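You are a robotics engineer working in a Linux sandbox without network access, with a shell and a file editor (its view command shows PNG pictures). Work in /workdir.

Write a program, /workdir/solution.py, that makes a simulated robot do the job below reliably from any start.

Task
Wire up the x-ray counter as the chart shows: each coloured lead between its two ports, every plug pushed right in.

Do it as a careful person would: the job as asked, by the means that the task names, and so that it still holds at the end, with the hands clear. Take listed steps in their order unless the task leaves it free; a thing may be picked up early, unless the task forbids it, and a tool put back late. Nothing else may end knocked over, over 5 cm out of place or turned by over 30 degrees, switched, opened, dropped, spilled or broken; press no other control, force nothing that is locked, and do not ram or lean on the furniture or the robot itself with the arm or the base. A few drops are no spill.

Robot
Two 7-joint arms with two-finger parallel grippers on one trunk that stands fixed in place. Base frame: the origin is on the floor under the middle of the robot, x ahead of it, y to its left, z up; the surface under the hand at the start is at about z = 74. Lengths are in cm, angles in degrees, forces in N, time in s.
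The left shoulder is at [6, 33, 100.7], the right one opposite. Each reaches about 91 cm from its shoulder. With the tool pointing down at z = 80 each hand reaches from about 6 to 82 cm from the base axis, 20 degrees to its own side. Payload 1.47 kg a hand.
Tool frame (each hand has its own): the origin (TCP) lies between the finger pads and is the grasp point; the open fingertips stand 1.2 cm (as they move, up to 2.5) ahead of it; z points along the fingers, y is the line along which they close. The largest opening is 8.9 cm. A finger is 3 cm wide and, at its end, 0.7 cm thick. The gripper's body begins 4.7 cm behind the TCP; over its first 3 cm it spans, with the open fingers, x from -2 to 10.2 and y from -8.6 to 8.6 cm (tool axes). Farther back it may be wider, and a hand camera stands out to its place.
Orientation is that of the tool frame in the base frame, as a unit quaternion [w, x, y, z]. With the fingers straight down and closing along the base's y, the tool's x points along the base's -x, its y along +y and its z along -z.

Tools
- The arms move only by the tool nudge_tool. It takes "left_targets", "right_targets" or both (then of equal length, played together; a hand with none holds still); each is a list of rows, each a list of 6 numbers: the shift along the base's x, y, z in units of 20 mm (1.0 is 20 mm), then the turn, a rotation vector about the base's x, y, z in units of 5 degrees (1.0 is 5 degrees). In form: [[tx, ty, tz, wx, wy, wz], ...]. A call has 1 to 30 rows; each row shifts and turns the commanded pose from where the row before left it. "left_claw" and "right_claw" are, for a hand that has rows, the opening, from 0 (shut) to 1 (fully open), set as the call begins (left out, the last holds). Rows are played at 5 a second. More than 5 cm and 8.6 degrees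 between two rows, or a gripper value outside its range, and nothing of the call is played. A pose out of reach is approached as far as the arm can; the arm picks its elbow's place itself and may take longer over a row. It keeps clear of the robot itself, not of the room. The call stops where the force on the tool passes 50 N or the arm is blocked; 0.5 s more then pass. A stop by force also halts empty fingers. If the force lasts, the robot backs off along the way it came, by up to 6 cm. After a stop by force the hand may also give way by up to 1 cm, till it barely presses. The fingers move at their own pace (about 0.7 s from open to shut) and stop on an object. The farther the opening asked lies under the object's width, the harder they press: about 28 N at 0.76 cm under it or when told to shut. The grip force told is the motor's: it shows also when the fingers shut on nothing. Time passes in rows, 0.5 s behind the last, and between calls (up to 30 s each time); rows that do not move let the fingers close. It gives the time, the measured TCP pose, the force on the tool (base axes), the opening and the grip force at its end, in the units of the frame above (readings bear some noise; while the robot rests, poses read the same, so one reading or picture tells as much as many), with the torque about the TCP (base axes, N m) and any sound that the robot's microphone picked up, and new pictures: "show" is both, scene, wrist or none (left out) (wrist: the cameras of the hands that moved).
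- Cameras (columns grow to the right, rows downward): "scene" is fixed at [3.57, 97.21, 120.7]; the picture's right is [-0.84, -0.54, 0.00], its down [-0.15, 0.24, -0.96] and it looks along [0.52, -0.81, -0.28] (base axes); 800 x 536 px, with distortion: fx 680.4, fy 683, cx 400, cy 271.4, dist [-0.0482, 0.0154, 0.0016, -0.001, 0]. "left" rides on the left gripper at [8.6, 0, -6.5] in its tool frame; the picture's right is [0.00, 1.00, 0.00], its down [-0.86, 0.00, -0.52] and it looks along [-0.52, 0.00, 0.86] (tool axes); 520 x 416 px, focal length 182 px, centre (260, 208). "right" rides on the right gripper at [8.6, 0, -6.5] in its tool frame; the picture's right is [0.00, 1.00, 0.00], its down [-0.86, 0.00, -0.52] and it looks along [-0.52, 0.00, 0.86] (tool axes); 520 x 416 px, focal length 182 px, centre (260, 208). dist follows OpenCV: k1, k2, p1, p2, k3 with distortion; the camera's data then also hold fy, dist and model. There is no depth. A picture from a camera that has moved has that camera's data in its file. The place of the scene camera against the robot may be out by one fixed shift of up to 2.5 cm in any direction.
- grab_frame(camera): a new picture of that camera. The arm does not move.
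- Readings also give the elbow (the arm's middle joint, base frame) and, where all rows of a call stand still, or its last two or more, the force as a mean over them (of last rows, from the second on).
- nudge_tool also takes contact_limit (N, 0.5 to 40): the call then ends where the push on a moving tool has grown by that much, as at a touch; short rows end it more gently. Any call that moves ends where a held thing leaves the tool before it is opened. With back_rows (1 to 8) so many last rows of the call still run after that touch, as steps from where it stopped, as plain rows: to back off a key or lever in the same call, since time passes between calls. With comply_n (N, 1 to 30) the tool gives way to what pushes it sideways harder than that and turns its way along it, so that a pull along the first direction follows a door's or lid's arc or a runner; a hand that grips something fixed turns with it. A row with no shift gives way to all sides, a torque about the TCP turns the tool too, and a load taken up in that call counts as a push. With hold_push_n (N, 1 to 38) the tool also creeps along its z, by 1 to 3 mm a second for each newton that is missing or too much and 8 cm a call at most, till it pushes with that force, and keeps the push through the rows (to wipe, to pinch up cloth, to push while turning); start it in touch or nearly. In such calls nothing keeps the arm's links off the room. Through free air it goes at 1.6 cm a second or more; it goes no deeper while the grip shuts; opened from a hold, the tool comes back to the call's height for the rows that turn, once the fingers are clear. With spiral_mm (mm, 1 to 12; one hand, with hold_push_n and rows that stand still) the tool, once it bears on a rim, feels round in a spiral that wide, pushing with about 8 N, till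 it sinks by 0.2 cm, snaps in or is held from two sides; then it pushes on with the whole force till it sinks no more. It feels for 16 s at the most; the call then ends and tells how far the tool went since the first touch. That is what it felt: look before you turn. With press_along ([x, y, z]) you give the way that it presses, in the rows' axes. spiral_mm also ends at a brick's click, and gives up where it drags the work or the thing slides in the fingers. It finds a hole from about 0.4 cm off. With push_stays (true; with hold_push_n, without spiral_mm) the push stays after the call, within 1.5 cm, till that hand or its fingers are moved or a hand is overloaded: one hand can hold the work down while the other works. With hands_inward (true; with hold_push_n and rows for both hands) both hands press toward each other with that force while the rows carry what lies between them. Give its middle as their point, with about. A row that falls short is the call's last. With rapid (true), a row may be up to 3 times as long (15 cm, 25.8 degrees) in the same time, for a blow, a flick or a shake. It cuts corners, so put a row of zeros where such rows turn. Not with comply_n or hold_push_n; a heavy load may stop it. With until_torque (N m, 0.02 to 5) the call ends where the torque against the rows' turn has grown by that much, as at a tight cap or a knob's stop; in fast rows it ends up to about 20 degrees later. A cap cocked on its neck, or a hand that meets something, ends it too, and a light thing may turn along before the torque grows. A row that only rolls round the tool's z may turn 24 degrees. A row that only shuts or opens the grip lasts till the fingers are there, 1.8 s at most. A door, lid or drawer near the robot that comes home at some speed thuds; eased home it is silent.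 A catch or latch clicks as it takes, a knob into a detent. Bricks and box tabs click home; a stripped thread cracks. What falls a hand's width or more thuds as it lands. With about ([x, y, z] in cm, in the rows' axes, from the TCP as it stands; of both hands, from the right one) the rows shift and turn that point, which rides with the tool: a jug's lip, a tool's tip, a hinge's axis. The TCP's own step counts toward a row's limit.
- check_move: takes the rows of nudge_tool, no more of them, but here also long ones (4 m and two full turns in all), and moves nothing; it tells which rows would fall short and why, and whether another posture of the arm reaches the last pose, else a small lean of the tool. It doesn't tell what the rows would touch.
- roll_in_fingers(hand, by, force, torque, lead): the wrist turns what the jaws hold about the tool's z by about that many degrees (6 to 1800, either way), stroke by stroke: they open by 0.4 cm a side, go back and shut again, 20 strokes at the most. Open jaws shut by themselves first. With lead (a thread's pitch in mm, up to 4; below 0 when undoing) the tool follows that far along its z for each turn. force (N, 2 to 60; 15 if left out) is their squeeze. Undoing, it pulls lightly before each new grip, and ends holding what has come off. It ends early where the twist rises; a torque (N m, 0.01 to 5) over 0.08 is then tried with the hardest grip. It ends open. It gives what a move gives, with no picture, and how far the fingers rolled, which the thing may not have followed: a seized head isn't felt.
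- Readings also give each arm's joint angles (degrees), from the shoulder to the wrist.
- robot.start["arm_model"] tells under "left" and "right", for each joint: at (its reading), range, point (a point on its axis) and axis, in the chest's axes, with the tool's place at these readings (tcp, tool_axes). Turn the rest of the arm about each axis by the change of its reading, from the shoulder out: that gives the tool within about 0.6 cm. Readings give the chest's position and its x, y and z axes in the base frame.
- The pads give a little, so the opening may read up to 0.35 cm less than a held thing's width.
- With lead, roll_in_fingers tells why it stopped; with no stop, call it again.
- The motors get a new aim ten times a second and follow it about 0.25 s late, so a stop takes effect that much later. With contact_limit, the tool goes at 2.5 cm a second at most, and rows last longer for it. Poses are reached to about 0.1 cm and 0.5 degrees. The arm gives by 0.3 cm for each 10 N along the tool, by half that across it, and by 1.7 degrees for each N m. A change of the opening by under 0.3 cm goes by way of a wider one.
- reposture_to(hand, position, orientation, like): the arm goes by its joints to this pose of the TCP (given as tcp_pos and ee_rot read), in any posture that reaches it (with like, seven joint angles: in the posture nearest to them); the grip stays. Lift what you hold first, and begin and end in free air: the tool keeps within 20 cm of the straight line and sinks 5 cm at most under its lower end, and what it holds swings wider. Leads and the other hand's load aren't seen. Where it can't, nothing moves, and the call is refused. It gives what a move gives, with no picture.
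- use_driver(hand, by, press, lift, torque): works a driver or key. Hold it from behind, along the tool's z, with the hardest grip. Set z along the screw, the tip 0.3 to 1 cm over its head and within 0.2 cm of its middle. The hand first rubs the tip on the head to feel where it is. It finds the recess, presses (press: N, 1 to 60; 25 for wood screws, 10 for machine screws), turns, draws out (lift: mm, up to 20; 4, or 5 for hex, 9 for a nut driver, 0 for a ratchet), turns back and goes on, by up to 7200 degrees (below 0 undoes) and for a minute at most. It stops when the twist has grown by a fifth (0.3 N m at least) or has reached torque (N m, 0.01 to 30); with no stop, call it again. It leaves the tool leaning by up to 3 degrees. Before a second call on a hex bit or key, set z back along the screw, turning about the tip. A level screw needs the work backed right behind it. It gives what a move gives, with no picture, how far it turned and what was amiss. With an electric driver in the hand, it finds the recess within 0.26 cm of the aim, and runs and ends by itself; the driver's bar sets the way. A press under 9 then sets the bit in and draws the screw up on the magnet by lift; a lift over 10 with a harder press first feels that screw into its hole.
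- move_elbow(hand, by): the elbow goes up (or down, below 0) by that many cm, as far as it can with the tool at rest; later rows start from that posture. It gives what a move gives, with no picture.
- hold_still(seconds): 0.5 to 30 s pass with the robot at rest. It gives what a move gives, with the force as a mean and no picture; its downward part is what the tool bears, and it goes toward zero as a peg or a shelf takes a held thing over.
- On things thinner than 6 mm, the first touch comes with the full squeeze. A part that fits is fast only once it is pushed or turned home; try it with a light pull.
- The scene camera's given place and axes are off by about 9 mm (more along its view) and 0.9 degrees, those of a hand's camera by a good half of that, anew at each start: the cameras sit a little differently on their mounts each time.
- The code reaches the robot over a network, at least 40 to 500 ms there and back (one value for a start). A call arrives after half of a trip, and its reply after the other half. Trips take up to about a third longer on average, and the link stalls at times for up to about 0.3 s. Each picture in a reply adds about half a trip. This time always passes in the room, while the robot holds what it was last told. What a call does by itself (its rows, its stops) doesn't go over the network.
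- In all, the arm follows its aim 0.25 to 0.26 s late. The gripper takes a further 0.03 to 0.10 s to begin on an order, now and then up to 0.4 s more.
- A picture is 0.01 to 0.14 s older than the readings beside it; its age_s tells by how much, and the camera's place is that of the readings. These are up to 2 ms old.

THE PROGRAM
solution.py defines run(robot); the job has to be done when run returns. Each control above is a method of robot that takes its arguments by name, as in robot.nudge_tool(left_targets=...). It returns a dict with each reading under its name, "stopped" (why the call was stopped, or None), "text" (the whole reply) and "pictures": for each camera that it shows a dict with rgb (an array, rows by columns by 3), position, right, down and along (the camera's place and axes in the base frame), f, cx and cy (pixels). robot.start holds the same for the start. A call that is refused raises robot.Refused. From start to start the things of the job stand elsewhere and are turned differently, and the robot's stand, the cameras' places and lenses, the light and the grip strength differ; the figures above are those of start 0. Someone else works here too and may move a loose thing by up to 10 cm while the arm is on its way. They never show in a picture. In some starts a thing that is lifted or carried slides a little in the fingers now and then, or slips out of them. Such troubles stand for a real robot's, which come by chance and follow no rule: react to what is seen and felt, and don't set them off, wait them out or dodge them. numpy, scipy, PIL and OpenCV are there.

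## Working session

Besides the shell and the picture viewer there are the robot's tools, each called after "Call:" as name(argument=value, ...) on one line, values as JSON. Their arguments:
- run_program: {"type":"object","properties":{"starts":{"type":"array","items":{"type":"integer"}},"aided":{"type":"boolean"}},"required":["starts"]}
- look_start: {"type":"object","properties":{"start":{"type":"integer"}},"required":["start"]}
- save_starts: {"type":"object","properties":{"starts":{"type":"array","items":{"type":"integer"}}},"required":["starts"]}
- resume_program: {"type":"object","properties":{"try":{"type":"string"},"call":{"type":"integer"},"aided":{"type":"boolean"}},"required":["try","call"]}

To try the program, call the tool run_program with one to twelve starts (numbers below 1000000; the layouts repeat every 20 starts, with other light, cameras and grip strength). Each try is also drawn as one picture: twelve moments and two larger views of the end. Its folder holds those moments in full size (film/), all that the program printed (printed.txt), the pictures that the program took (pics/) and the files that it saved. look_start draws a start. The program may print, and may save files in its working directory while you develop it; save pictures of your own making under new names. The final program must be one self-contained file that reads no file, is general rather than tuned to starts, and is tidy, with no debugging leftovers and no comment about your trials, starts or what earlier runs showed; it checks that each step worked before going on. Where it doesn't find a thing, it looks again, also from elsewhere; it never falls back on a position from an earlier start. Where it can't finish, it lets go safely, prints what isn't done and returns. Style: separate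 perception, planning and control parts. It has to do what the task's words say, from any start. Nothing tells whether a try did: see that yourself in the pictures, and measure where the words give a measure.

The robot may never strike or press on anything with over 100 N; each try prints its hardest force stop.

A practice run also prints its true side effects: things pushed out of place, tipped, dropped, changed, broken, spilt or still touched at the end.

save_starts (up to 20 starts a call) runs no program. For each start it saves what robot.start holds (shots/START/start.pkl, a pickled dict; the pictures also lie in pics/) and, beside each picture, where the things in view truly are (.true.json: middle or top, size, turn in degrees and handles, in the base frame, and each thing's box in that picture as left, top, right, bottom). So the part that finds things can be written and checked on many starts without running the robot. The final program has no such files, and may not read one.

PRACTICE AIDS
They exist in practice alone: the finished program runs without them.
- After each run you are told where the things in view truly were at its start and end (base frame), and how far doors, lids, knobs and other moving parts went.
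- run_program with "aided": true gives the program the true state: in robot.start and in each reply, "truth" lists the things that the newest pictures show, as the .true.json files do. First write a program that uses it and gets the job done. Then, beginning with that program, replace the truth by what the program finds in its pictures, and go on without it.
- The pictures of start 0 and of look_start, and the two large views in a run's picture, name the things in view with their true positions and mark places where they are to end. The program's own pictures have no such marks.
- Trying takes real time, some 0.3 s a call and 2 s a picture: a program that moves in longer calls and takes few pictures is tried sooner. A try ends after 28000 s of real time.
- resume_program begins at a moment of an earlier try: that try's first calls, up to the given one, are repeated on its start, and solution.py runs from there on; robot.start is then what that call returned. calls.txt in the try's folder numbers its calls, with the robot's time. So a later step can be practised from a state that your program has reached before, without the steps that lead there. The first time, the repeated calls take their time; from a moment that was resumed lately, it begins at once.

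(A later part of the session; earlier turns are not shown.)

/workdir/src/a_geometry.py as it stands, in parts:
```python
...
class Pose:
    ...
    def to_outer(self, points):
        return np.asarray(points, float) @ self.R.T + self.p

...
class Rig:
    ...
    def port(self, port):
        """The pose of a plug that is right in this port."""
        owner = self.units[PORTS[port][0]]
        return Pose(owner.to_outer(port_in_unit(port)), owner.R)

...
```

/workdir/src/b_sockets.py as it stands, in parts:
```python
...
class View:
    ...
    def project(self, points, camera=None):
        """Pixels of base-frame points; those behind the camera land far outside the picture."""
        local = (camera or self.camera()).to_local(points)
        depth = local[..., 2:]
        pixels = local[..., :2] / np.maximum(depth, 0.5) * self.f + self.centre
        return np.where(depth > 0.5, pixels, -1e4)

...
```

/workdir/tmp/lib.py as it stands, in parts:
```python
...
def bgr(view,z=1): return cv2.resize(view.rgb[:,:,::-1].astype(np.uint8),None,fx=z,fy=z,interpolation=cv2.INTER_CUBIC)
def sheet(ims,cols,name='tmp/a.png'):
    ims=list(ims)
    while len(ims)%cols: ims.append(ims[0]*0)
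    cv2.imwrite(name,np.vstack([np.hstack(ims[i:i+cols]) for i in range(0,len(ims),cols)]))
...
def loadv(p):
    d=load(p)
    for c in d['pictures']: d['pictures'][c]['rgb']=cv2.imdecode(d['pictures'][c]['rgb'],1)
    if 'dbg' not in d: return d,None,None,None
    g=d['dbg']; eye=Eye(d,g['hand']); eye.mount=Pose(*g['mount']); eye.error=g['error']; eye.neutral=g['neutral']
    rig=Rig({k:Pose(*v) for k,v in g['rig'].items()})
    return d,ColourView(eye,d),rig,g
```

Call:
run_program(starts=[124,125,126,127,128,129,130,131,132,133,134,135], aided=false)

```text
start 124: the program ran to its end; ended at 685 s after 227 calls; force stops 0; side effects: none; picture: runs/017_start124/film.png
truly, at the start (base frame, cm): red lead middle [44.7, 4.0, 75.1]; red plug middle [44.7, 25.3, 75.5], turned 0.0 degrees; red plug middle [44.7, -17.3, 75.5], turned 0.0 degrees; green lead middle [37.3, -3.0, 75.1]; green plug middle [37.3, 26.8, 75.5], turned 1.0 degrees; green plug middle [37.3, -32.8, 75.5], turned 0.0 degrees; blue lead middle [48.4, -9.0, 75.1]; blue plug middle [48.4, 9.3, 75.5], turned 0.0 degrees; blue plug middle [48.4, -27.3, 75.5], turned 0.0 degrees; yellow lead middle [41.0, -6.0, 75.1]; yellow plug middle [41.0, 12.3, 75.5], turned 180.0 degrees; yellow plug middle [41.0, -24.3, 75.5], turned 0.0 degrees; module crate middle [60.9, -12.0, 82.8], turned -90.0 degrees; counter board middle [51.5, -3.0, 75.4], turned -90.0 degrees
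truly, at the end (base frame, cm): red lead middle [42.9, 8.8, 77.7]; red plug middle [54.2, 15.6, 79.8], turned -90.0 degrees; red plug middle [54.1, 0.8, 79.8], turned -90.0 degrees; green lead middle [41.8, 5.3, 76.9]; green plug middle [53.2, 20.2, 79.8], turned -94.0 degrees; green plug middle [53.1, -14.1, 79.8], turned 125.0 degrees; blue lead middle [44.3, -10.9, 77.2]; blue plug middle [53.1, -5.6, 79.8], turned -88.0 degrees; blue plug middle [53.1, -18.3, 79.8], turned 94.0 degrees; yellow lead middle [44.0, -15.6, 77.7]; yellow plug middle [53.1, -9.8, 79.8], turned -89.0 degrees; yellow plug middle [53.1, -22.6, 79.8], turned 92.0 degrees; point detector middle [61.7, 18.0, 80.1], turned -90.0 degrees; module crate middle [61.0, -12.0, 82.8], turned -90.0 degrees; counter board middle [51.6, -3.0, 75.4], turned -90.0 degrees
Done: all four leads are right in their ports.
sim 684.4 real 1393 grip 23.3

start 125: the program ran to its end; ended at 645 s after 243 calls; force stops 0; side effects: none; picture: runs/017_start125/film.png
truly, at the start (base frame, cm): red lead middle [39.7, 14.0, 75.1]; red plug middle [39.7, 35.3, 75.5], turned 0.0 degrees; red plug middle [39.7, -7.3, 75.5], turned 0.0 degrees; green lead middle [32.3, 7.0, 75.1]; green plug middle [32.3, 36.8, 75.5], turned 1.0 degrees; green plug middle [32.3, -22.8, 75.5], turned 0.0 degrees; blue lead middle [43.4, 1.0, 75.1]; blue plug middle [43.4, 19.3, 75.5], turned 0.0 degrees; blue plug middle [43.4, -17.3, 75.5], turned 0.0 degrees; yellow lead middle [36.0, 4.0, 75.1]; yellow plug middle [36.0, 22.3, 75.5], turned 180.0 degrees; yellow plug middle [36.0, -14.3, 75.5], turned 0.0 degrees; module crate middle [55.9, -2.0, 82.8], turned -90.0 degrees; counter board middle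 [46.5, 7.0, 75.4], turned -90.0 degrees
truly, at the end (base frame, cm): red lead middle [37.9, 18.9, 77.7]; red plug middle [49.1, 25.8, 79.8], turned 90.0 degrees; red plug middle [49.1, 10.8, 79.8], turned -89.0 degrees; green lead middle [36.6, 15.4, 76.8]; green plug middle [47.9, 30.4, 79.8], turned -87.0 degrees; green plug middle [48.1, -4.1, 79.8], turned -165.0 degrees; blue lead middle [39.3, -0.6, 77.3]; blue plug middle [48.1, 4.4, 79.8], turned -89.0 degrees; blue plug middle [48.1, -8.3, 79.8], turned 97.0 degrees; yellow lead middle [39.1, -5.4, 77.6]; yellow plug middle [48.1, 0.2, 79.8], turned -86.0 degrees; yellow plug middle [48.1, -12.6, 79.8], turned 96.0 degrees; point detector middle [56.6, 28.1, 80.1], turned -90.0 degrees; module crate middle [56.0, -2.0, 82.8], turned -90.0 degrees; counter board middle [46.6, 7.0, 75.4], turned -90.0 degrees; wiring chart middle [78.7, 42.2, 87.3], turned -91.0 degrees
Trying again: the red plug is not where it was.
Done: all four leads are right in their ports.
sim 645.2 real 1459 grip 27.6

start 126: the program ran to its end; ended at 789 s after 245 calls; force stops 0; side effects: none; picture: runs/017_start126/film.png
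truly, at the start (base frame, cm): red lead middle [34.7, 9.0, 75.1]; red plug middle [34.7, 30.3, 75.5], turned 0.0 degrees; red plug middle [34.7, -12.3, 75.5], turned 0.0 degrees; green lead middle [27.3, 2.0, 75.1]; green plug middle [27.3, 31.8, 75.5], turned 1.0 degrees; green plug middle [27.3, -27.8, 75.5], turned 0.0 degrees; blue lead middle [38.4, -4.0, 75.1]; blue plug middle [38.4, 14.3, 75.5], turned 0.0 degrees; blue plug middle [38.4, -22.3, 75.5], turned 0.0 degrees; yellow lead middle [31.0, -1.0, 75.1]; yellow plug middle [31.0, 17.3, 75.5], turned 180.0 degrees; yellow plug middle [31.0, -19.3, 75.5], turned 0.0 degrees; point detector middle [51.5, 23.0, 80.1], turned -90.0 degrees; counter board middle [41.5, 2.0, 75.4], turned -90.0 degrees; module crate middle [50.9, -7.0, 82.8], turned -90.0 degrees
truly, at the end (base frame, cm): red lead middle [33.0, 14.1, 77.6]; red plug middle [44.3, 20.8, 79.8], turned -90.0 degrees; red plug middle [44.1, 5.8, 79.8], turned -91.0 degrees; green lead middle [31.8, 10.3, 76.9]; green plug middle [43.3, 25.4, 79.8], turned -95.0 degrees; green plug middle [43.1, -9.1, 79.8], turned 173.0 degrees; blue lead middle [34.4, -5.6, 77.3]; blue plug middle [43.1, -0.6, 79.8], turned -92.0 degrees; blue plug middle [43.1, -13.3, 79.8], turned 104.0 degrees; yellow lead middle [34.1, -10.3, 77.6]; yellow plug middle [43.0, -4.8, 79.8], turned -93.0 degrees; yellow plug middle [43.1, -17.6, 79.8], turned 125.0 degrees; point detector middle [51.8, 23.1, 80.1], turned -90.0 degrees; module crate middle [51.0, -7.0, 82.8], turned -90.0 degrees; counter board middle [41.6, 2.0, 75.4], turned -90.0 degrees
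Trying again: the red plug is not where it was.
Done: all four leads are right in their ports.
sim 788.4 real 1574 grip 27.7

start 127: the program ran to its end; ended at 643 s after 240 calls; force stops 0; side effects: none; picture: runs/017_start127/film.png
truly, at the start (base frame, cm): red lead middle [36.0, 8.2, 75.1]; red plug middle [34.9, 29.4, 75.5], turned 3.0 degrees; red plug middle [37.1, -13.1, 75.5], turned 3.0 degrees; green lead middle [29.0, 0.8, 75.1]; green plug middle [27.5, 30.5, 75.5], turned 5.0 degrees; green plug middle [30.5, -29.0, 75.5], turned 3.0 degrees; blue lead middle [40.4, -4.6, 75.1]; blue plug middle [39.4, 13.6, 75.5], turned 3.0 degrees; blue plug middle [41.3, -22.9, 75.5], turned 3.0 degrees; yellow lead middle [32.9, -2.0, 75.1]; yellow plug middle [31.9, 16.2, 75.5], turned -177.0 degrees; yellow plug middle [33.8, -20.3, 75.5], turned 3.0 degrees; point detector middle [52.1, 23.0, 80.1], turned -87.0 degrees; module crate middle [53.0, -7.0, 82.8], turned -87.0 degrees; counter board middle [43.2, 1.5, 75.4], turned -87.0 degrees
truly, at the end (base frame, cm): red lead middle [34.0, 12.8, 78.0]; red plug middle [45.0, 20.4, 79.8], turned 93.0 degrees; red plug middle [45.6, 5.4, 79.8], turned 92.0 degrees; green lead middle [32.7, 9.2, 76.9]; green plug middle [43.7, 25.0, 79.8], turned -89.0 degrees; green plug middle [45.3, -9.5, 79.8], turned -93.0 degrees; blue lead middle [36.3, -6.6, 77.3]; blue plug middle [44.9, -1.0, 79.8], turned -85.0 degrees; blue plug middle [45.5, -13.7, 79.8], turned 121.0 degrees; yellow lead middle [36.3, -11.2, 77.6]; yellow plug middle [45.1, -5.2, 79.8], turned -86.0 degrees; yellow plug middle [45.7, -18.0, 79.8], turned -105.0 degrees; point detector middle [52.3, 23.1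, 80.1], turned -87.0 degrees; module crate middle [53.1, -7.0, 82.8], turned -87.0 degrees; counter board middle [43.2, 1.5, 75.4], turned -87.0 degrees
Done: all four leads are right in their ports.
sim 642.5 real 1322 grip 27.7

start 128: the program ran to its end; ended at 646 s after 238 calls; force stops 0; side effects: none; picture: runs/017_start128/film.png
truly, at the start (base frame, cm): red lead middle [38.7, 8.5, 75.1]; red plug middle [38.1, 29.8, 75.5], turned 2.0 degrees; red plug middle [39.4, -12.8, 75.5], turned 2.0 degrees; green lead middle [31.6, 1.2, 75.1]; green plug middle [30.7, 31.0, 75.5], turned 4.0 degrees; green plug middle [32.5, -28.5, 75.5], turned 2.0 degrees; blue lead middle [42.8, -4.4, 75.1]; blue plug middle [42.3, 13.9, 75.5], turned 2.0 degrees; blue plug middle [43.4, -22.7, 75.5], turned 2.0 degrees; yellow lead middle [35.4, -1.7, 75.1]; yellow plug middle [34.8, 16.6, 75.5], turned -179.0 degrees; yellow plug middle [35.9, -19.9, 75.5], turned 2.0 degrees; module crate middle [55.4, -7.0, 82.8], turned -88.0 degrees; point detector middle [55.1, 23.0, 80.1], turned -88.0 degrees; counter board middle [45.8, 1.7, 75.4], turned -88.0 degrees
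truly, at the end (base frame, cm): red lead middle [36.9, 13.0, 77.9]; red plug middle [47.9, 20.3, 79.8], turned 92.0 degrees; red plug middle [48.2, 5.5, 79.8], turned 91.0 degrees; green lead middle [35.6, 9.5, 76.9]; green plug middle [46.7, 24.8, 79.8], turned -86.0 degrees; green plug middle [47.7, -9.4, 79.8], turned -97.0 degrees; blue lead middle [38.8, -6.5, 77.3]; blue plug middle [47.4, -0.9, 79.8], turned -87.0 degrees; blue plug middle [47.8, -13.6, 79.8], turned -118.0 degrees; yellow lead middle [38.7, -10.9, 77.6]; yellow plug middle [47.5, -5.1, 79.8], turned -88.0 degrees; yellow plug middle [47.9, -17.9, 79.8], turned 95.0 degrees; point detector middle [55.3, 22.9, 80.1], turned -88.0 degrees; module crate middle [55.5, -7.0, 82.8], turned -88.0 degrees; counter board middle [45.8, 1.7, 75.4], turned -88.0 degrees; wiring chart middle [77.4, 38.7, 87.3], turned -88.0 degrees
Trying again: the blue plug has slid in the fingers.
Done: all four leads are right in their ports.
sim 646.4 real 1443 grip 24.2

start 129: the program ran to its end; ended at 752 s after 268 calls; force stops 0; side effects: none; picture: runs/017_start129/film.png
truly, at the start (base frame, cm): red lead middle [44.0, 18.2, 75.1]; red plug middle [43.7, 39.5, 75.5], turned 1.0 degrees; red plug middle [44.3, -3.1, 75.5], turned 1.0 degrees; green lead middle [36.7, 11.1, 75.1]; green plug middle [36.3, 40.8, 75.5], turned 3.0 degrees; green plug middle [37.1, -18.7, 75.5], turned 1.0 degrees; blue lead middle [47.9, 5.2, 75.1]; blue plug middle [47.7, 23.5, 75.5], turned 1.0 degrees; blue plug middle [48.2, -13.1, 75.5], turned 1.0 degrees; yellow lead middle [40.5, 8.1, 75.1]; yellow plug middle [40.2, 26.4, 75.5], turned -180.0 degrees; yellow plug middle [40.7,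 -10.2, 75.5], turned 1.0 degrees; module crate middle [60.4, 2.4, 82.8], turned -89.0 degrees; point detector middle [60.6, 32.4, 80.1], turned -89.0 degrees; counter board middle [50.9, 11.3, 75.4], turned -89.0 degrees
truly, at the end (base frame, cm): red lead middle [42.1, 22.8, 77.9]; red plug middle [53.3, 30.0, 79.8], turned -89.0 degrees; red plug middle [53.4, 15.0, 79.8], turned -89.0 degrees; green lead middle [40.8, 19.5, 77.0]; green plug middle [52.2, 34.6, 79.9], turned -102.0 degrees; green plug middle [52.6, 0.2, 79.8], turned -101.0 degrees; blue lead middle [43.6, 3.0, 77.3]; blue plug middle [52.5, 8.7, 79.8], turned -88.0 degrees; blue plug middle [52.7, -4.1, 79.8], turned 105.0 degrees; yellow lead middle [43.6, -1.1, 77.7]; yellow plug middle [52.6, 4.5, 79.8], turned -87.0 degrees; yellow plug middle [52.7, -8.4, 79.8], turned 144.0 degrees; point detector middle [60.8, 32.4, 80.1], turned -89.0 degrees; module crate middle [60.5, 2.4, 82.8], turned -89.0 degrees; counter board middle [51.0, 11.3, 75.4], turned -89.0 degrees; wiring chart middle [84.6, 49.0, 87.3], turned -97.0 degrees
Trying again: the red plug is not where it was.
Done: all four leads are right in their ports.
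sim 751.7 real 1494 grip 28.0

start 130: the program ran to its end; ended at 620 s after 218 calls; force stops 0; side effects: none; picture: runs/017_start130/film.png
truly, at the start (base frame, cm): red lead middle [34.7, 9.0, 75.1]; red plug middle [34.7, 30.3, 75.5], turned 0.0 degrees; red plug middle [34.7, -12.3, 75.5], turned 0.0 degrees; green lead middle [27.3, 2.0, 75.1]; green plug middle [27.3, 31.8, 75.5], turned 1.0 degrees; green plug middle [27.3, -27.8, 75.5], turned 0.0 degrees; blue lead middle [38.4, -4.0, 75.1]; blue plug middle [38.4, 14.3, 75.5], turned 0.0 degrees; blue plug middle [38.4, -22.3, 75.5], turned 0.0 degrees; yellow lead middle [31.0, -1.0, 75.1]; yellow plug middle [31.0, 17.3, 75.5], turned 180.0 degrees; yellow plug middle [31.0, -19.3, 75.5], turned 0.0 degrees; point detector middle [51.5, 23.0, 80.1], turned -90.0 degrees; module crate middle [50.9, -7.0, 82.8], turned -90.0 degrees; counter board middle [41.5, 2.0, 75.4], turned -90.0 degrees
truly, at the end (base frame, cm): red lead middle [32.9, 13.9, 77.7]; red plug middle [44.2, 20.7, 79.8], turned -90.0 degrees; red plug middle [44.1, 5.8, 79.8], turned -90.0 degrees; green lead middle [31.7, 10.3, 76.9]; green plug middle [43.2, 25.3, 79.8], turned -96.0 degrees; green plug middle [43.1, -9.1, 79.8], turned -127.0 degrees; blue lead middle [34.2, -5.7, 77.3]; blue plug middle [43.1, -0.6, 79.8], turned -88.0 degrees; blue plug middle [43.1, -13.3, 79.7], turned 103.0 degrees; yellow lead middle [34.1, -10.2, 77.6]; yellow plug middle [43.1, -4.8, 79.8], turned -87.0 degrees; yellow plug middle [43.1, -17.7, 79.8], turned 92.0 degrees; point detector middle [51.7, 23.0, 80.1], turned -90.0 degrees; module crate middle [51.0, -7.0, 82.8], turned -90.0 degrees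; counter board middle [41.6, 2.0, 75.4], turned -90.0 degrees
Done: all four leads are right in their ports.
sim 619.4 real 1273 grip 25.0

start 131: the program ran to its end; ended at 655 s after 231 calls; force stops 0; side effects: none; picture: runs/017_start131/film.png
truly, at the start (base frame, cm): red lead middle [44.5, 8.3, 75.1]; red plug middle [44.6, 29.6, 75.5], turned 0.0 degrees; red plug middle [44.5, -13.0, 75.5], turned 0.0 degrees; green lead middle [37.1, 1.3, 75.1]; green plug middle [37.2, 31.1, 75.5], turned 2.0 degrees; green plug middle [37.0, -28.4, 75.5], turned 0.0 degrees; blue lead middle [48.2, -4.7, 75.1]; blue plug middle [48.2, 13.6, 75.5], turned 0.0 degrees; blue plug middle [48.1, -23.0, 75.5], turned 0.0 degrees; yellow lead middle [40.8, -1.7, 75.1]; yellow plug middle [40.8, 16.6, 75.5], turned 179.0 degrees; yellow plug middle [40.8, -20.0, 75.5], turned 0.0 degrees; module crate middle [60.7, -7.7, 82.8], turned -90.0 degrees; counter board middle [51.3, 1.3, 75.4], turned -90.0 degrees; point detector middle [61.4, 22.3, 80.1], turned -90.0 degrees
truly, at the end (base frame, cm): red lead middle [42.8, 13.0, 78.0]; red plug middle [54.1, 20.0, 79.8], turned 90.0 degrees; red plug middle [53.9, 5.0, 79.8], turned -88.0 degrees; green lead middle [41.2, 9.5, 77.0]; green plug middle [53.1, 24.6, 79.9], turned -103.0 degrees; green plug middle [52.8, -9.8, 79.8], turned -129.0 degrees; blue lead middle [44.0, -6.6, 77.3]; blue plug middle [52.9, -1.4, 79.8], turned -90.0 degrees; blue plug middle [52.8, -14.1, 79.8], turned -96.0 degrees; yellow lead middle [43.8, -11.1, 77.8]; yellow plug middle [52.8, -5.5, 79.8], turned -92.0 degrees; yellow plug middle [52.8, -18.4, 79.8], turned 94.0 degrees; point detector middle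 [61.6, 22.3, 80.1], turned -90.0 degrees; module crate middle [60.8, -7.7, 82.8], turned -90.0 degrees; counter board middle [51.4, 1.3, 75.4], turned -90.0 degrees
Done: all four leads are right in their ports.
sim 654.5 real 1358 grip 27.7

start 132: the program ran to its end; ended at 651 s after 242 calls; force stops 0; side effects: none; picture: runs/017_start132/film.png
truly, at the start (base frame, cm): red lead middle [34.7, 9.0, 75.1]; red plug middle [34.7, 30.3, 75.5], turned 0.0 degrees; red plug middle [34.7, -12.3, 75.5], turned 0.0 degrees; green lead middle [27.3, 2.0, 75.1]; green plug middle [27.3, 31.8, 75.5], turned 1.0 degrees; green plug middle [27.3, -27.8, 75.5], turned 0.0 degrees; blue lead middle [38.4, -4.0, 75.1]; blue plug middle [38.4, 14.3, 75.5], turned 0.0 degrees; blue plug middle [38.4, -22.3, 75.5], turned 0.0 degrees; yellow lead middle [31.0, -1.0, 75.1]; yellow plug middle [31.0, 17.3, 75.5], turned 180.0 degrees; yellow plug middle [31.0, -19.3, 75.5], turned 0.0 degrees; module crate middle [50.9, -7.0, 82.8], turned -90.0 degrees; point detector middle [51.5, 23.0, 80.1], turned -90.0 degrees; counter board middle [41.5, 2.0, 75.4], turned -90.0 degrees
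truly, at the end (base frame, cm): red lead middle [32.9, 13.7, 77.9]; red plug middle [44.1, 20.7, 79.8], turned 90.0 degrees; red plug middle [44.1, 5.8, 79.8], turned -89.0 degrees; green lead middle [31.3, 10.1, 77.0]; green plug middle [43.1, 25.3, 79.9], turned -117.0 degrees; green plug middle [43.1, -9.1, 79.8], turned 108.0 degrees; blue lead middle [34.3, -5.8, 77.3]; blue plug middle [43.1, -0.6, 79.8], turned -90.0 degrees; blue plug middle [43.1, -13.4, 79.8], turned 99.0 degrees; yellow lead middle [34.1, -10.3, 77.7]; yellow plug middle [43.1, -4.8, 79.8], turned -90.0 degrees; yellow plug middle [43.1, -17.7, 79.8], turned 92.0 degrees; point detector middle [51.6, 23.0, 80.1], turned -90.0 degrees; module crate middle [51.0, -7.0, 82.8], turned -90.0 degrees; counter board middle [41.6, 2.0, 75.4], turned -90.0 degrees
Done: all four leads are right in their ports.
sim 650.5 real 1532 grip 27.9

start 133: the program ran to its end; ended at 685 s after 220 calls; force stops 0; side effects: none; picture: runs/017_start133/film.png
truly, at the start (base frame, cm): red lead middle [39.7, 4.0, 75.1]; red plug middle [39.7, 25.3, 75.5], turned 0.0 degrees; red plug middle [39.7, -17.3, 75.5], turned 0.0 degrees; green lead middle [32.3, -3.0, 75.1]; green plug middle [32.3, 26.8, 75.5], turned 1.0 degrees; green plug middle [32.3, -32.8, 75.5], turned 0.0 degrees; blue lead middle [43.4, -9.0, 75.1]; blue plug middle [43.4, 9.3, 75.5], turned 0.0 degrees; blue plug middle [43.4, -27.3, 75.5], turned 0.0 degrees; yellow lead middle [36.0, -6.0, 75.1]; yellow plug middle [36.0, 12.3, 75.5], turned 180.0 degrees; yellow plug middle [36.0, -24.3, 75.5], turned 0.0 degrees; point detector middle [56.5, 18.0, 80.1], turned -90.0 degrees; module crate middle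 [55.9, -12.0, 82.8], turned -90.0 degrees; counter board middle [46.5, -3.0, 75.4], turned -90.0 degrees
truly, at the end (base frame, cm): red lead middle [37.9, 8.7, 77.7]; red plug middle [49.2, 15.6, 79.8], turned -90.0 degrees; red plug middle [49.1, 0.8, 79.8], turned -90.0 degrees; green lead middle [36.7, 5.4, 76.9]; green plug middle [48.2, 20.2, 79.8], turned -95.0 degrees; green plug middle [48.1, -14.1, 79.8], turned 106.0 degrees; blue lead middle [39.3, -10.8, 77.3]; blue plug middle [48.1, -5.6, 79.8], turned -86.0 degrees; blue plug middle [48.1, -18.3, 79.8], turned 95.0 degrees; yellow lead middle [39.0, -15.4, 77.7]; yellow plug middle [48.1, -9.8, 79.8], turned -89.0 degrees; yellow plug middle [48.1, -22.6, 79.8], turned 98.0 degrees; point detector middle [56.7, 18.0, 80.1], turned -90.0 degrees; module crate middle [56.0, -12.0, 82.8], turned -90.0 degrees; counter board middle [46.6, -3.0, 75.4], turned -90.0 degrees
Done: all four leads are right in their ports.
sim 684.3 real 1415 grip 27.4

start 134: the program ran to its end; ended at 858 s after 283 calls; force stops 0; side effects: none; picture: runs/017_start134/film.png
truly, at the start (base frame, cm): red lead middle [34.4, 8.4, 75.1]; red plug middle [34.2, 29.7, 75.5], turned 1.0 degrees; red plug middle [34.6, -12.9, 75.5], turned 1.0 degrees; green lead middle [27.1, 1.3, 75.1]; green plug middle [26.7, 31.1, 75.5], turned 2.0 degrees; green plug middle [27.4, -28.5, 75.5], turned 1.0 degrees; blue lead middle [38.2, -4.6, 75.1]; blue plug middle [38.0, 13.7, 75.5], turned 1.0 degrees; blue plug middle [38.4, -22.9, 75.5], turned 1.0 degrees; yellow lead middle [30.8, -1.7, 75.1]; yellow plug middle [30.6, 16.6, 75.5], turned -180.0 degrees; yellow plug middle [31.0, -19.9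, 75.5], turned 1.0 degrees; module crate middle [50.8, -7.5, 82.8], turned -89.0 degrees; point detector middle [51.0, 22.6, 80.1], turned -89.0 degrees
truly, at the end (base frame, cm): red lead middle [32.6, 13.1, 77.9]; red plug middle [43.7, 20.2, 79.8], turned 90.0 degrees; red plug middle [43.8, 5.2, 79.8], turned 90.0 degrees; green lead middle [31.2, 9.6, 76.9]; green plug middle [42.6, 24.8, 79.8], turned -91.0 degrees; green plug middle [42.9, -9.7, 79.8], turned 122.0 degrees; blue lead middle [34.0, -6.6, 77.3]; blue plug middle [42.9, -1.2, 79.8], turned -85.0 degrees; blue plug middle [43.0, -13.9, 79.7], turned 106.0 degrees; yellow lead middle [33.9, -10.9, 77.5]; yellow plug middle [42.9, -5.4, 79.8], turned -89.0 degrees; yellow plug middle [43.0, -18.2, 79.8], turned 150.0 degrees; point detector middle [51.2, 22.6, 80.1], turned -89.0 degrees; module crate middle [50.9, -7.5, 82.8], turned -89.0 degrees; counter board middle [41.3, 1.4, 75.4], turned -89.0 degrees
Trying again: COUNTER IN is not where it was.
Trying again: COUNTER IN is not where it was.
Trying again: COUNTER IN is not where it was.
Done: all four leads are right in their ports.
sim 857.9 real 1701 grip 28.1

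start 135: the program ran to its end; ended at 624 s after 235 calls; force stops 0; side effects: none; picture: runs/017_start135/film.png
truly, at the start (base frame, cm): red lead middle [34.7, 9.0, 75.1]; red plug middle [34.7, 30.3, 75.5], turned 0.0 degrees; red plug middle [34.7, -12.3, 75.5], turned 0.0 degrees; green lead middle [27.3, 2.0, 75.1]; green plug middle [27.3, 31.8, 75.5], turned 1.0 degrees; green plug middle [27.3, -27.8, 75.5], turned 0.0 degrees; blue lead middle [38.4, -4.0, 75.1]; blue plug middle [38.4, 14.3, 75.5], turned 0.0 degrees; blue plug middle [38.4, -22.3, 75.5], turned 0.0 degrees; yellow lead middle [31.0, -1.0, 75.1]; yellow plug middle [31.0, 17.3, 75.5], turned 180.0 degrees; yellow plug middle [31.0, -19.3, 75.5], turned 0.0 degrees; module crate middle [50.9, -7.0, 82.8], turned -90.0 degrees; point detector middle [51.5, 23.0, 80.1], turned -90.0 degrees; counter board middle [41.5, 2.0, 75.4], turned -90.0 degrees
truly, at the end (base frame, cm): red lead middle [32.9, 13.7, 77.9]; red plug middle [44.1, 20.7, 79.8], turned 89.0 degrees; red plug middle [44.0, 5.8, 79.8], turned -84.0 degrees; green lead middle [31.5, 10.2, 76.9]; green plug middle [43.1, 25.3, 79.8], turned -104.0 degrees; green plug middle [43.0, -9.1, 79.8], turned 100.0 degrees; blue lead middle [34.2, -5.8, 77.3]; blue plug middle [43.1, -0.6, 79.8], turned -88.0 degrees; blue plug middle [43.1, -13.3, 79.8], turned 103.0 degrees; yellow lead middle [34.0, -10.4, 77.7]; yellow plug middle [43.1, -4.8, 79.8], turned -89.0 degrees; yellow plug middle [43.0, -17.6, 79.8], turned 102.0 degrees; point detector middle [51.6, 23.0, 80.1], turned -90.0 degrees; module crate middle [51.0, -7.0, 82.8], turned -90.0 degrees; counter board middle [41.6, 2.0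, 75.4], turned -90.0 degrees
Trying again: the red plug is not where it was.
Done: all four leads are right in their ports.
sim 623.9 real 1373 grip 24.8
```

```bash
cd /workdir; grep -n "port_shift\|HITCH\|=====" runs/017_start134/log.txt | cut -c1-120 | sed -n 8,40p; echo; awk '/connect green DETECTOR/{f=1} f' runs/017_start125/log.txt | sed 's/ q\[[^]]*\]//' | grep -v "fit_plug\|find_loose" | tail -42 | cut -c1-230
```

```text
121:===== connect green AMPLIFIER IN right y-10.4
140:# port_shift AMPLIFIER IN [-0.02  0.03  0.  ]
154:===== connect blue AMPLIFIER OUT right y-8.7
172:# port_shift AMPLIFIER OUT [0.01 0.04 0.  ]
188:===== connect yellow COUNTER IN right y-13.8
207:# port_shift COUNTER IN None
208:!! connect HITCH COUNTER IN is not where it was
209:===== recover 
210:===== put_down -13.8
226:===== connect yellow COUNTER IN right y-14.1
245:# port_shift COUNTER IN None
246:!! connect HITCH COUNTER IN is not where it was
247:===== recover 
248:===== put_down -14.2
264:===== connect yellow COUNTER IN right y-14.4
283:# port_shift COUNTER IN None
284:!! connect HITCH COUNTER IN is not where it was
285:===== recover 
286:===== put_down -14.4
302:===== haul yellow
326:===== connect yellow COUNTER IN right y-17.8
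344:# port_shift COUNTER IN [ 0.15 -0.06  0.  ]
360:===== connect yellow ANALYSER OUT left y19.6
386:# port_shift ANALYSER OUT [ 0.1  -0.01  0.  ]
402:===== connect blue ANALYSER IN left y24.7
424:# port_shift ANALYSER IN [0.04 0.01 0.  ]
444:===== connect red HV SUPPLY OUT right y10.6
463:# port_shift HV SUPPLY OUT [0.01 0.02 0.  ]
479:===== connect red DETECTOR HV left y54.2
496:# port_shift DETECTOR HV [ 0.03 -0.    0.  ]
511:===== connect green DETECTOR SIGNAL left y50.1
527:# port_shift DETECTOR SIGNAL [ 0.06 -0.    0.  ]
557:===== withdraw 

# plan_grasp open 2.5 sb 2.60 h 2.03 tilt 16.0 bite 0.54 roll 0 cost -2.20
  217 t 594.4 l n10 p[-16.79  48.57   5.01] a[91.8  9.4 -0.1] F[-0.2  0.2 -0.2] w2.49 g0 ey34  PIC 217 
# plan_grasp open 2.5 sb 2.60 h 2.03 tilt 16.0 bite 0.54 roll 0 cost -2.20
  218 t 598.3 l n 4 p[-17.01  47.94   3.4 ] a[91.4 11.6  0.1] F[-0.  -0.2 -0.3] w2.49 g0 ey34   
  219 t 600.4 l n 7 p[-17.07  47.81   1.96] a[91.4 11.5  0.2] F[-0.5  0.   0.1] w2.49 g0 ey35 {'contact_limit': 4.0}  
  220 t 601.6 l n 2 p[-17.05  47.8    1.98] a[91.4 11.9 -0.2] F[ 0.  -0.1  0.7] w1.41 g27 ey34   
  221 t 603.2 l n 5 p[-16.86  48.03   4.11] a[91.2 11.5  0. ] F[-0.3 -0.3  0. ] w1.41 g28 ey34   
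  222 t 605.4 l n 6 p[-16.86  47.77  10.65] a[91.2 11.5  0. ] F[-0.2 -0.5  0. ] w1.41 g28 ey32   
  223 t 610.8 l n23 p[-5.33 32.41  6.82] a[-0.2 16.6  0.5] F[ 0.3  0.  -0.4] w1.37 g28 ey34  PIC 223 
# sits_as_gripped True d 0.13 0.29 -3.9 px -1.4 agree 0.85
# port_shift DETECTOR SIGNAL [-0.1   0.08  0.  ]
  224 t 612.4 l n 3 p[-3.98 32.26  6.88] a[-0.6 16.  -0. ] F[ 0.2  0.2 -0.1] w1.37 g28 ey34   
  225 t 613.6 l n 3 p[-4.02 32.44  6.89] a[-0.1 16.  -0.1] F[-0.1  0.1 -0.5] w1.37 g28 ey34   
  226 t 615.8 l n13 p[-3.26 32.41  6.94] a[-0.3 16.  -0.2] F[ 0.7  0.1 -0.2] w1.37 g28 ey34 {'contact_limit': 4.0}  ['stopped in row 8 (left hand): TOUCH']
  227 t 621.1 l n 5 p[-2.29 32.44  7.  ] a[ 0.3 14.5 -4.3] F[-7.5  0.4  1.4] w1.37 g27 ey35 {'hold_push_n': 10.0, 'spiral_mm': 6.0}  ['the left tool went since the first touch: [0.69, 0.09, 0.04]', 'heard: snap', 'stopped in row 5
  228 t 624.1 l n12 p[-2.15 32.46  6.89] a[ 0.3 13.3 -4.3] F[-21.3   0.9  10.1] w1.37 g28 ey35 {'hold_push_n': 20.0}  
  229 t 625.7 l n 5 p[-2.51 32.46  6.88] a[ 0.1 14.5 -4.3] F[  8.7  -1.4 -11.6] w1.37 g28 ey36   
  230 t 627.8 l n 2 p[-2.51 32.46  6.87] a[ 0.1 14.5 -4.3] F[-0.1 -0.1 -0.4] w2.53 g0 ey36   
  231 t 630.0 l n 8 p[-4.13 32.44  9.95] a[ 0.1 14.5 -4.3] F[-0.  -0.  -0.1] w2.53 g0 ey41   
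  232 t 631.4 l n 3 p[-4.16 32.6  10.47] a[ 0.1 14.5 -4.3] F[-0.   0.1  0.2] w2.53 g0 ey41   
  233 t 633.5 l n 7 p[-4.73 25.51 21.35] a[ 9.3 -9.8 -0. ] F[-0.3  0.   0.2] w2.53 g0 ey37  PIC 233 
# plug_gap green y32 gap 0.21 agree 0.86
# plug_gap red y28 gap -0.13 agree 0.88
# plug_gap red y13 gap -0.07 agree 0.91
# plug_gap green y32 gap 0.0 agree 0.86
# plug_gap blue y6 gap -0.08 agree 0.90
  234 t 635.7 l n 4 p[-4.62 22.74 21.3 ] a[  4.8 -10.3   0.1] F[-0.  -0.3 -0.2] w2.53 g0 ey34  PIC 234 
# plug_gap red y28 gap -0.13 agree 0.87
# plug_gap red y13 gap -0.07 agree 0.90
# plug_gap green y32 gap 0.0 agree 0.85
# plug_gap blue y6 gap -0.07 agree 0.89
# plug_gap yellow y2 gap -0.09 agree 0.91
  235 t 639.0 l n10 p[-12.18  44.13  22.57] a[59.7 -0.1  0.1] F[ 0.   0.3 -0. ] w2.53 g0 ey45   
  236 t 641.8 r n10 p[-4.52 -1.78 21.11] a[ 0.2 -9.9 -0.2] F[-0.2  0.  -0.1] w2.53 g0 ey-30  PIC 236 
# plug_gap red y13 gap -0.03 agree 0.88
# plug_gap green y-2 gap 0.04 agree 0.88
# plug_gap blue y6 gap 0.0 agree 0.87
# plug_gap blue y-6 gap 0.06 agree 0.88
# plug_gap yellow y2 gap 0.05 agree 0.89
# plug_gap yellow y-11 gap 0.04 agree 0.90
===== withdraw 
  237 t 645.2 r n 9 p[-12.05 -25.07  23.15] a[-35.6  -0.5   0.3] F[-0.2 -0.4 -0.2] w2.53 g0 ey-28   
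```

```bash
cd /workdir; grep -a "  227 \|  228 \|  229 " runs/017_start125/log.txt | sed 's/ q\[[^]]*\]//' | cut -c1-700; cat tmp/t_show2.py; ls runs/017_start125/film; grep -l "pop" runs/*/log.txt | head -20
```

```text
  227 t 621.1 l n 5 p[-2.29 32.44  7.  ] a[ 0.3 14.5 -4.3] F[-7.5  0.4  1.4] w1.37 g27 ey35 {'hold_push_n': 10.0, 'spiral_mm': 6.0}  ['the left tool went since the first touch: [0.69, 0.09, 0.04]', 'heard: snap', 'stopped in row 5 (left hand): it sank and bears again, or is held from two sides; the commanded pose is now the measured one']
  228 t 624.1 l n12 p[-2.15 32.46  6.89] a[ 0.3 13.3 -4.3] F[-21.3   0.9  10.1] w1.37 g28 ey35 {'hold_push_n': 20.0}  
  229 t 625.7 l n 5 p[-2.51 32.46  6.88] a[ 0.1 14.5 -4.3] F[  8.7  -1.4 -11.6] w1.37 g28 ey36   
exec(open('/workdir/tmp/lib.py').read())
ims=[]
z=float(os.environ.get('Z',1.0))
for a in sys.argv[1:]:
    run,n=a.split(':')
    d=load(f'runs/{run}/v{int(n):03d}.pkl'); c=list(d['pictures'])[0]
    im=d['pictures'][c]['rgb']
    if im.ndim<3: im=cv2.imdecode(im,1)
    im=cv2.resize(im[:,:,::-1].copy(),None,fx=z,fy=z,interpolation=cv2.INTER_CUBIC)
    im=np.ascontiguousarray(im[:int(float(os.environ.get('H',1))*im.shape[0])]); cv2.putText(im,a,(5,20),0,0.6,(255,255,255),2); ims.append(im)
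sheet(ims,int(os.environ.get('C',3)))
00_0s.png
01_24s.png
02_59s.png
03_86s.png
04_113s.png
05_148s.png
06_201s.png
07_254s.png
08_319s.png
09_405s.png
10_532s.png
11_645s.png
runs/009_start5/log.txt
```

```bash
cd /workdir; grep -a -B6 -A3 "pop" runs/009_start5/log.txt | sed 's/ q\[[^]]*\]//' | cut -c1-260; python - <<'E'
exec(open('/workdir/tmp/lib.py').read())
ims=[]
for run,n,ports in (('017_start125',233,['DETECTOR SIGNAL','DETECTOR HV']),('017_start125',234,['DETECTOR SIGNAL','DETECTOR HV']),('017_start125',223,['DETECTOR SIGNAL'])):
    d,v,rig,g=loadv(f'runs/{run}/v{n:03d}.pkl')
    c=np.mean([v.project(rig.port(p).to_outer([-1,0,0])) for p in ports],axis=0).astype(int)
    im=bgr(v)[c[1]-35:c[1]+35,c[0]-35:c[0]+35]; ims.append(cv2.resize(im,None,fx=6,fy=6,interpolation=cv2.INTER_CUBIC))
for n in (207,):
  pass
import re
for l in open('runs/017_start134/log.txt').read().split('# port_shift COUNTER IN')[:-1]:
    n=int(re.findall(r'PIC (\d+)',l)[-1]); d,v,rig,g=loadv(f'runs/017_start134/v{n:03d}.pkl'); print(n)
    c=v.project(rig.port('COUNTER IN').p).astype(int)
    im=bgr(v)[c[1]-35:c[1]+35,c[0]-35:c[0]+35]; im=cv2.resize(im,None,fx=6,fy=6,interpolation=cv2.INTER_CUBIC); cv2.circle(im,(213,213),2,(0,0,255)); ims.append(im)
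sheet(ims,4)
E
```

```text
  405 t1121.8 r n 4 p[ -6.22 -10.44   4.38] a[-11.7  16.    5. ] F[ 0.3  0.  -0. ] w2.51 g0 ey-30   
  406 t1123.9 r n 7 p[ -6.27 -10.23   3.07] a[-11.4  16.    5. ] F[-0.1 -0.2  0.3] w2.51 g0 ey-30 {'contact_limit': 4.0}  
  407 t1125.2 r n 2 p[ -6.28 -10.23   3.08] a[-11.4  16.    5. ] F[0.1 0.3 0.2] w1.33 g28 ey-30   
  408 t1126.6 r n 4 p[ -6.21 -10.36   5.02] a[-11.8  16.    4.9] F[ 0.3  0.3 -0.2] w1.33 g28 ey-30   
!! connect HITCH the blue plug needs another grip
===== recover 
  409 t1128.6 r n 5 p[ -6.33 -10.32  10.54] a[-11.8  16.    5. ] F[ 4.8  0.6 -7.8] w0.35 g28 ey-31   ['heard: pop']
  410 t1130.8 r n 7 p[-12.89 -10.38  12.05] a[-0.1 -0.3  0.2] F[-0.1  0.1 -0. ] w0.35 g28 ey-32  PIC 410 
        truth-believed [ 6.83 -1.93 -8.58] tilt 90 believed pitch -16.4
# plan_resting_place (-9.00,-11.86,0.70) y0 p0.0
101
118
135
161
```

View /workdir/tmp/a.png

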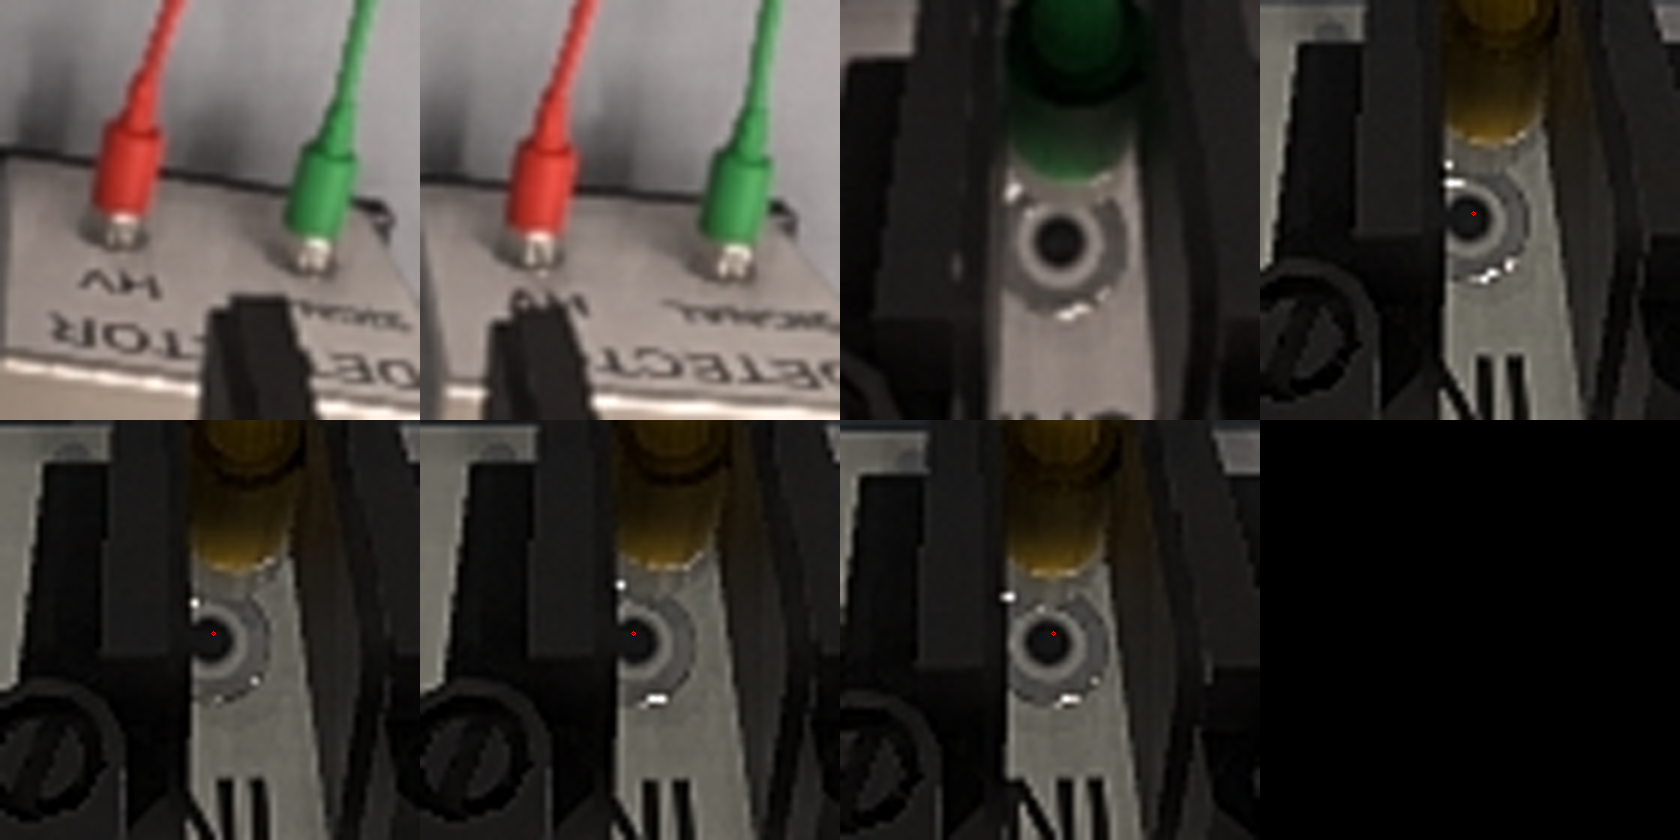

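```bash
cd /workdir; for r in runs/015_* runs/017_*; do echo -n "$r "; for h in left right; do grep -a "calibrate $h" $r/log.txt | tail -1 | sed 's/.*calibrate //; s/ miss.*//' | tr '\n' ' '; done; echo; done | cut -c6-140; grep -a -h "spiral_mm" runs/01[2-7]_*/log.txt | wc -l; grep -a -h -c "===== connect" runs/01[2-7]_*/log.txt | paste -sd+ | bc
```

```text
015_start100 left [ 0.06 -0.02 -0.38  0.24  0.22  0.32] right [-0.18 -0.09  0.22  0.18 -0.23 -0.38] 
015_start101 left [ 0.38 -0.21  0.22  0.61 -0.36 -0.3 ] right [ 0.24 -0.25  0.15  0.15 -0.15 -0.39] 
015_start102 left [-0.1  -0.01  0.98  0.41  0.22 -0.32] right [ 0.08  0.21 -0.73  0.28 -0.22 -0.12] 
015_start103 left [-0.24  0.14 -1.05  0.03  0.3  -0.22] right [-0.14 -0.41  0.25 -0.37  0.34  0.4 ] 
015_start104 left [-0.07  0.09 -0.18 -0.22  0.6   0.26] right [ 0.37 -0.24 -0.43  0.04  0.34  0.6 ] 
015_start105 left [-0.28  0.39 -0.84  0.1   0.02 -0.14] right [ 0.3  -0.96  0.13  0.23 -0.01  0.41] 
015_start106 left [ 0.1   0.12 -0.51  0.67 -0.56 -0.26] right [ 0.11 -0.04  0.19  0.38  0.06  0.09] 
015_start107 left [ 0.1   0.16  0.49  0.39 -0.51 -0.11] right [-0.39  0.37 -0.83 -0.32  0.51  0.29] 
015_start108 left [ 0.16  0.68  1.23  0.09 -0.07 -0.29] right [ 0.27 -0.33  0.89  0.07 -0.1  -0.19] 
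015_start109 left [ 0.29  0.37 -0.06  0.27 -0.07 -0.3 ] right [-0.08  0.47  0.43 -0.24  0.38  0.44] 
015_start110 left [-0.43  0.28  0.12  0.01  0.14  0.05] right [-0.1   0.12 -0.67  0.21  0.5   0.3 ] 
015_start111 left [ 0.45  0.01  0.05  0.23  0.09 -0.31] right [ 0.14 -0.41  0.04 -0.42  0.15 -0.42] 
017_start124 left [ 0.05 -0.4  -0.9  -0.33  0.28  0.02] right [-0.1   0.09 -0.67  0.07  0.19 -0.32] 
017_start125 left [-0.25 -0.21  1.03  0.21 -0.15 -0.12] right [-0.51  0.08  0.44  0.56  0.13  0.19] 
017_start126 left [-0.03 -0.07 -0.52 -0.13 -0.26  0.05] right [ 0.01 -0.34 -0.18  0.38  0.13 -0.1 ] 
017_start127 left [ 0.06 -0.58  0.39  0.17 -0.3   0.59] right [-0.37  0.15  0.81 -0.17  0.07  0.03] 
017_start128 left [-0.87  0.26 -1.34 -0.22  0.22 -0.21] right [-0.69  0.32  0.04  0.01  0.6   0.35] 
017_start129 left [0.02 0.08 0.72 0.1  0.25 0.3 ] right [ 0.5  -0.27  0.56 -0.2   0.44 -0.29] 
017_start130 left [ 0.03  0.05 -0.27 -0.33  0.35  0.3 ] right [-0.11  0.03  1.17  0.45  0.17 -0.24] 
017_start131 left [ 0.1  -0.94 -0.83 -0.17 -0.2   0.45] right [ 0.36  0.27 -0.2  -0.07  0.12  0.4 ] 
017_start132 left [ 0.31 -0.06 -0.85 -0.11 -0.19 -0.21] right [-0.53  0.47  0.61  0.11 -0.14 -0.24] 
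017_start133 left [ 0.3   0.62 -0.16  0.32 -0.42 -0.21] right [-0.05  0.53 -0.2  -0.42 -0.21  0.13] 
017_start134 left [ 0.37  0.26 -0.89 -0.56 -0.62  0.02] right [-0.93  0.03 -0.21  0.04  0.33 -0.04] 
017_start135 left [-0.08 -0.13  0.41 -0.28  0.23 -0.25] right [ 0.46  0.62 -0.03 -0.12 -0.69  0.3 ] 
76bash: bc: command not found
```

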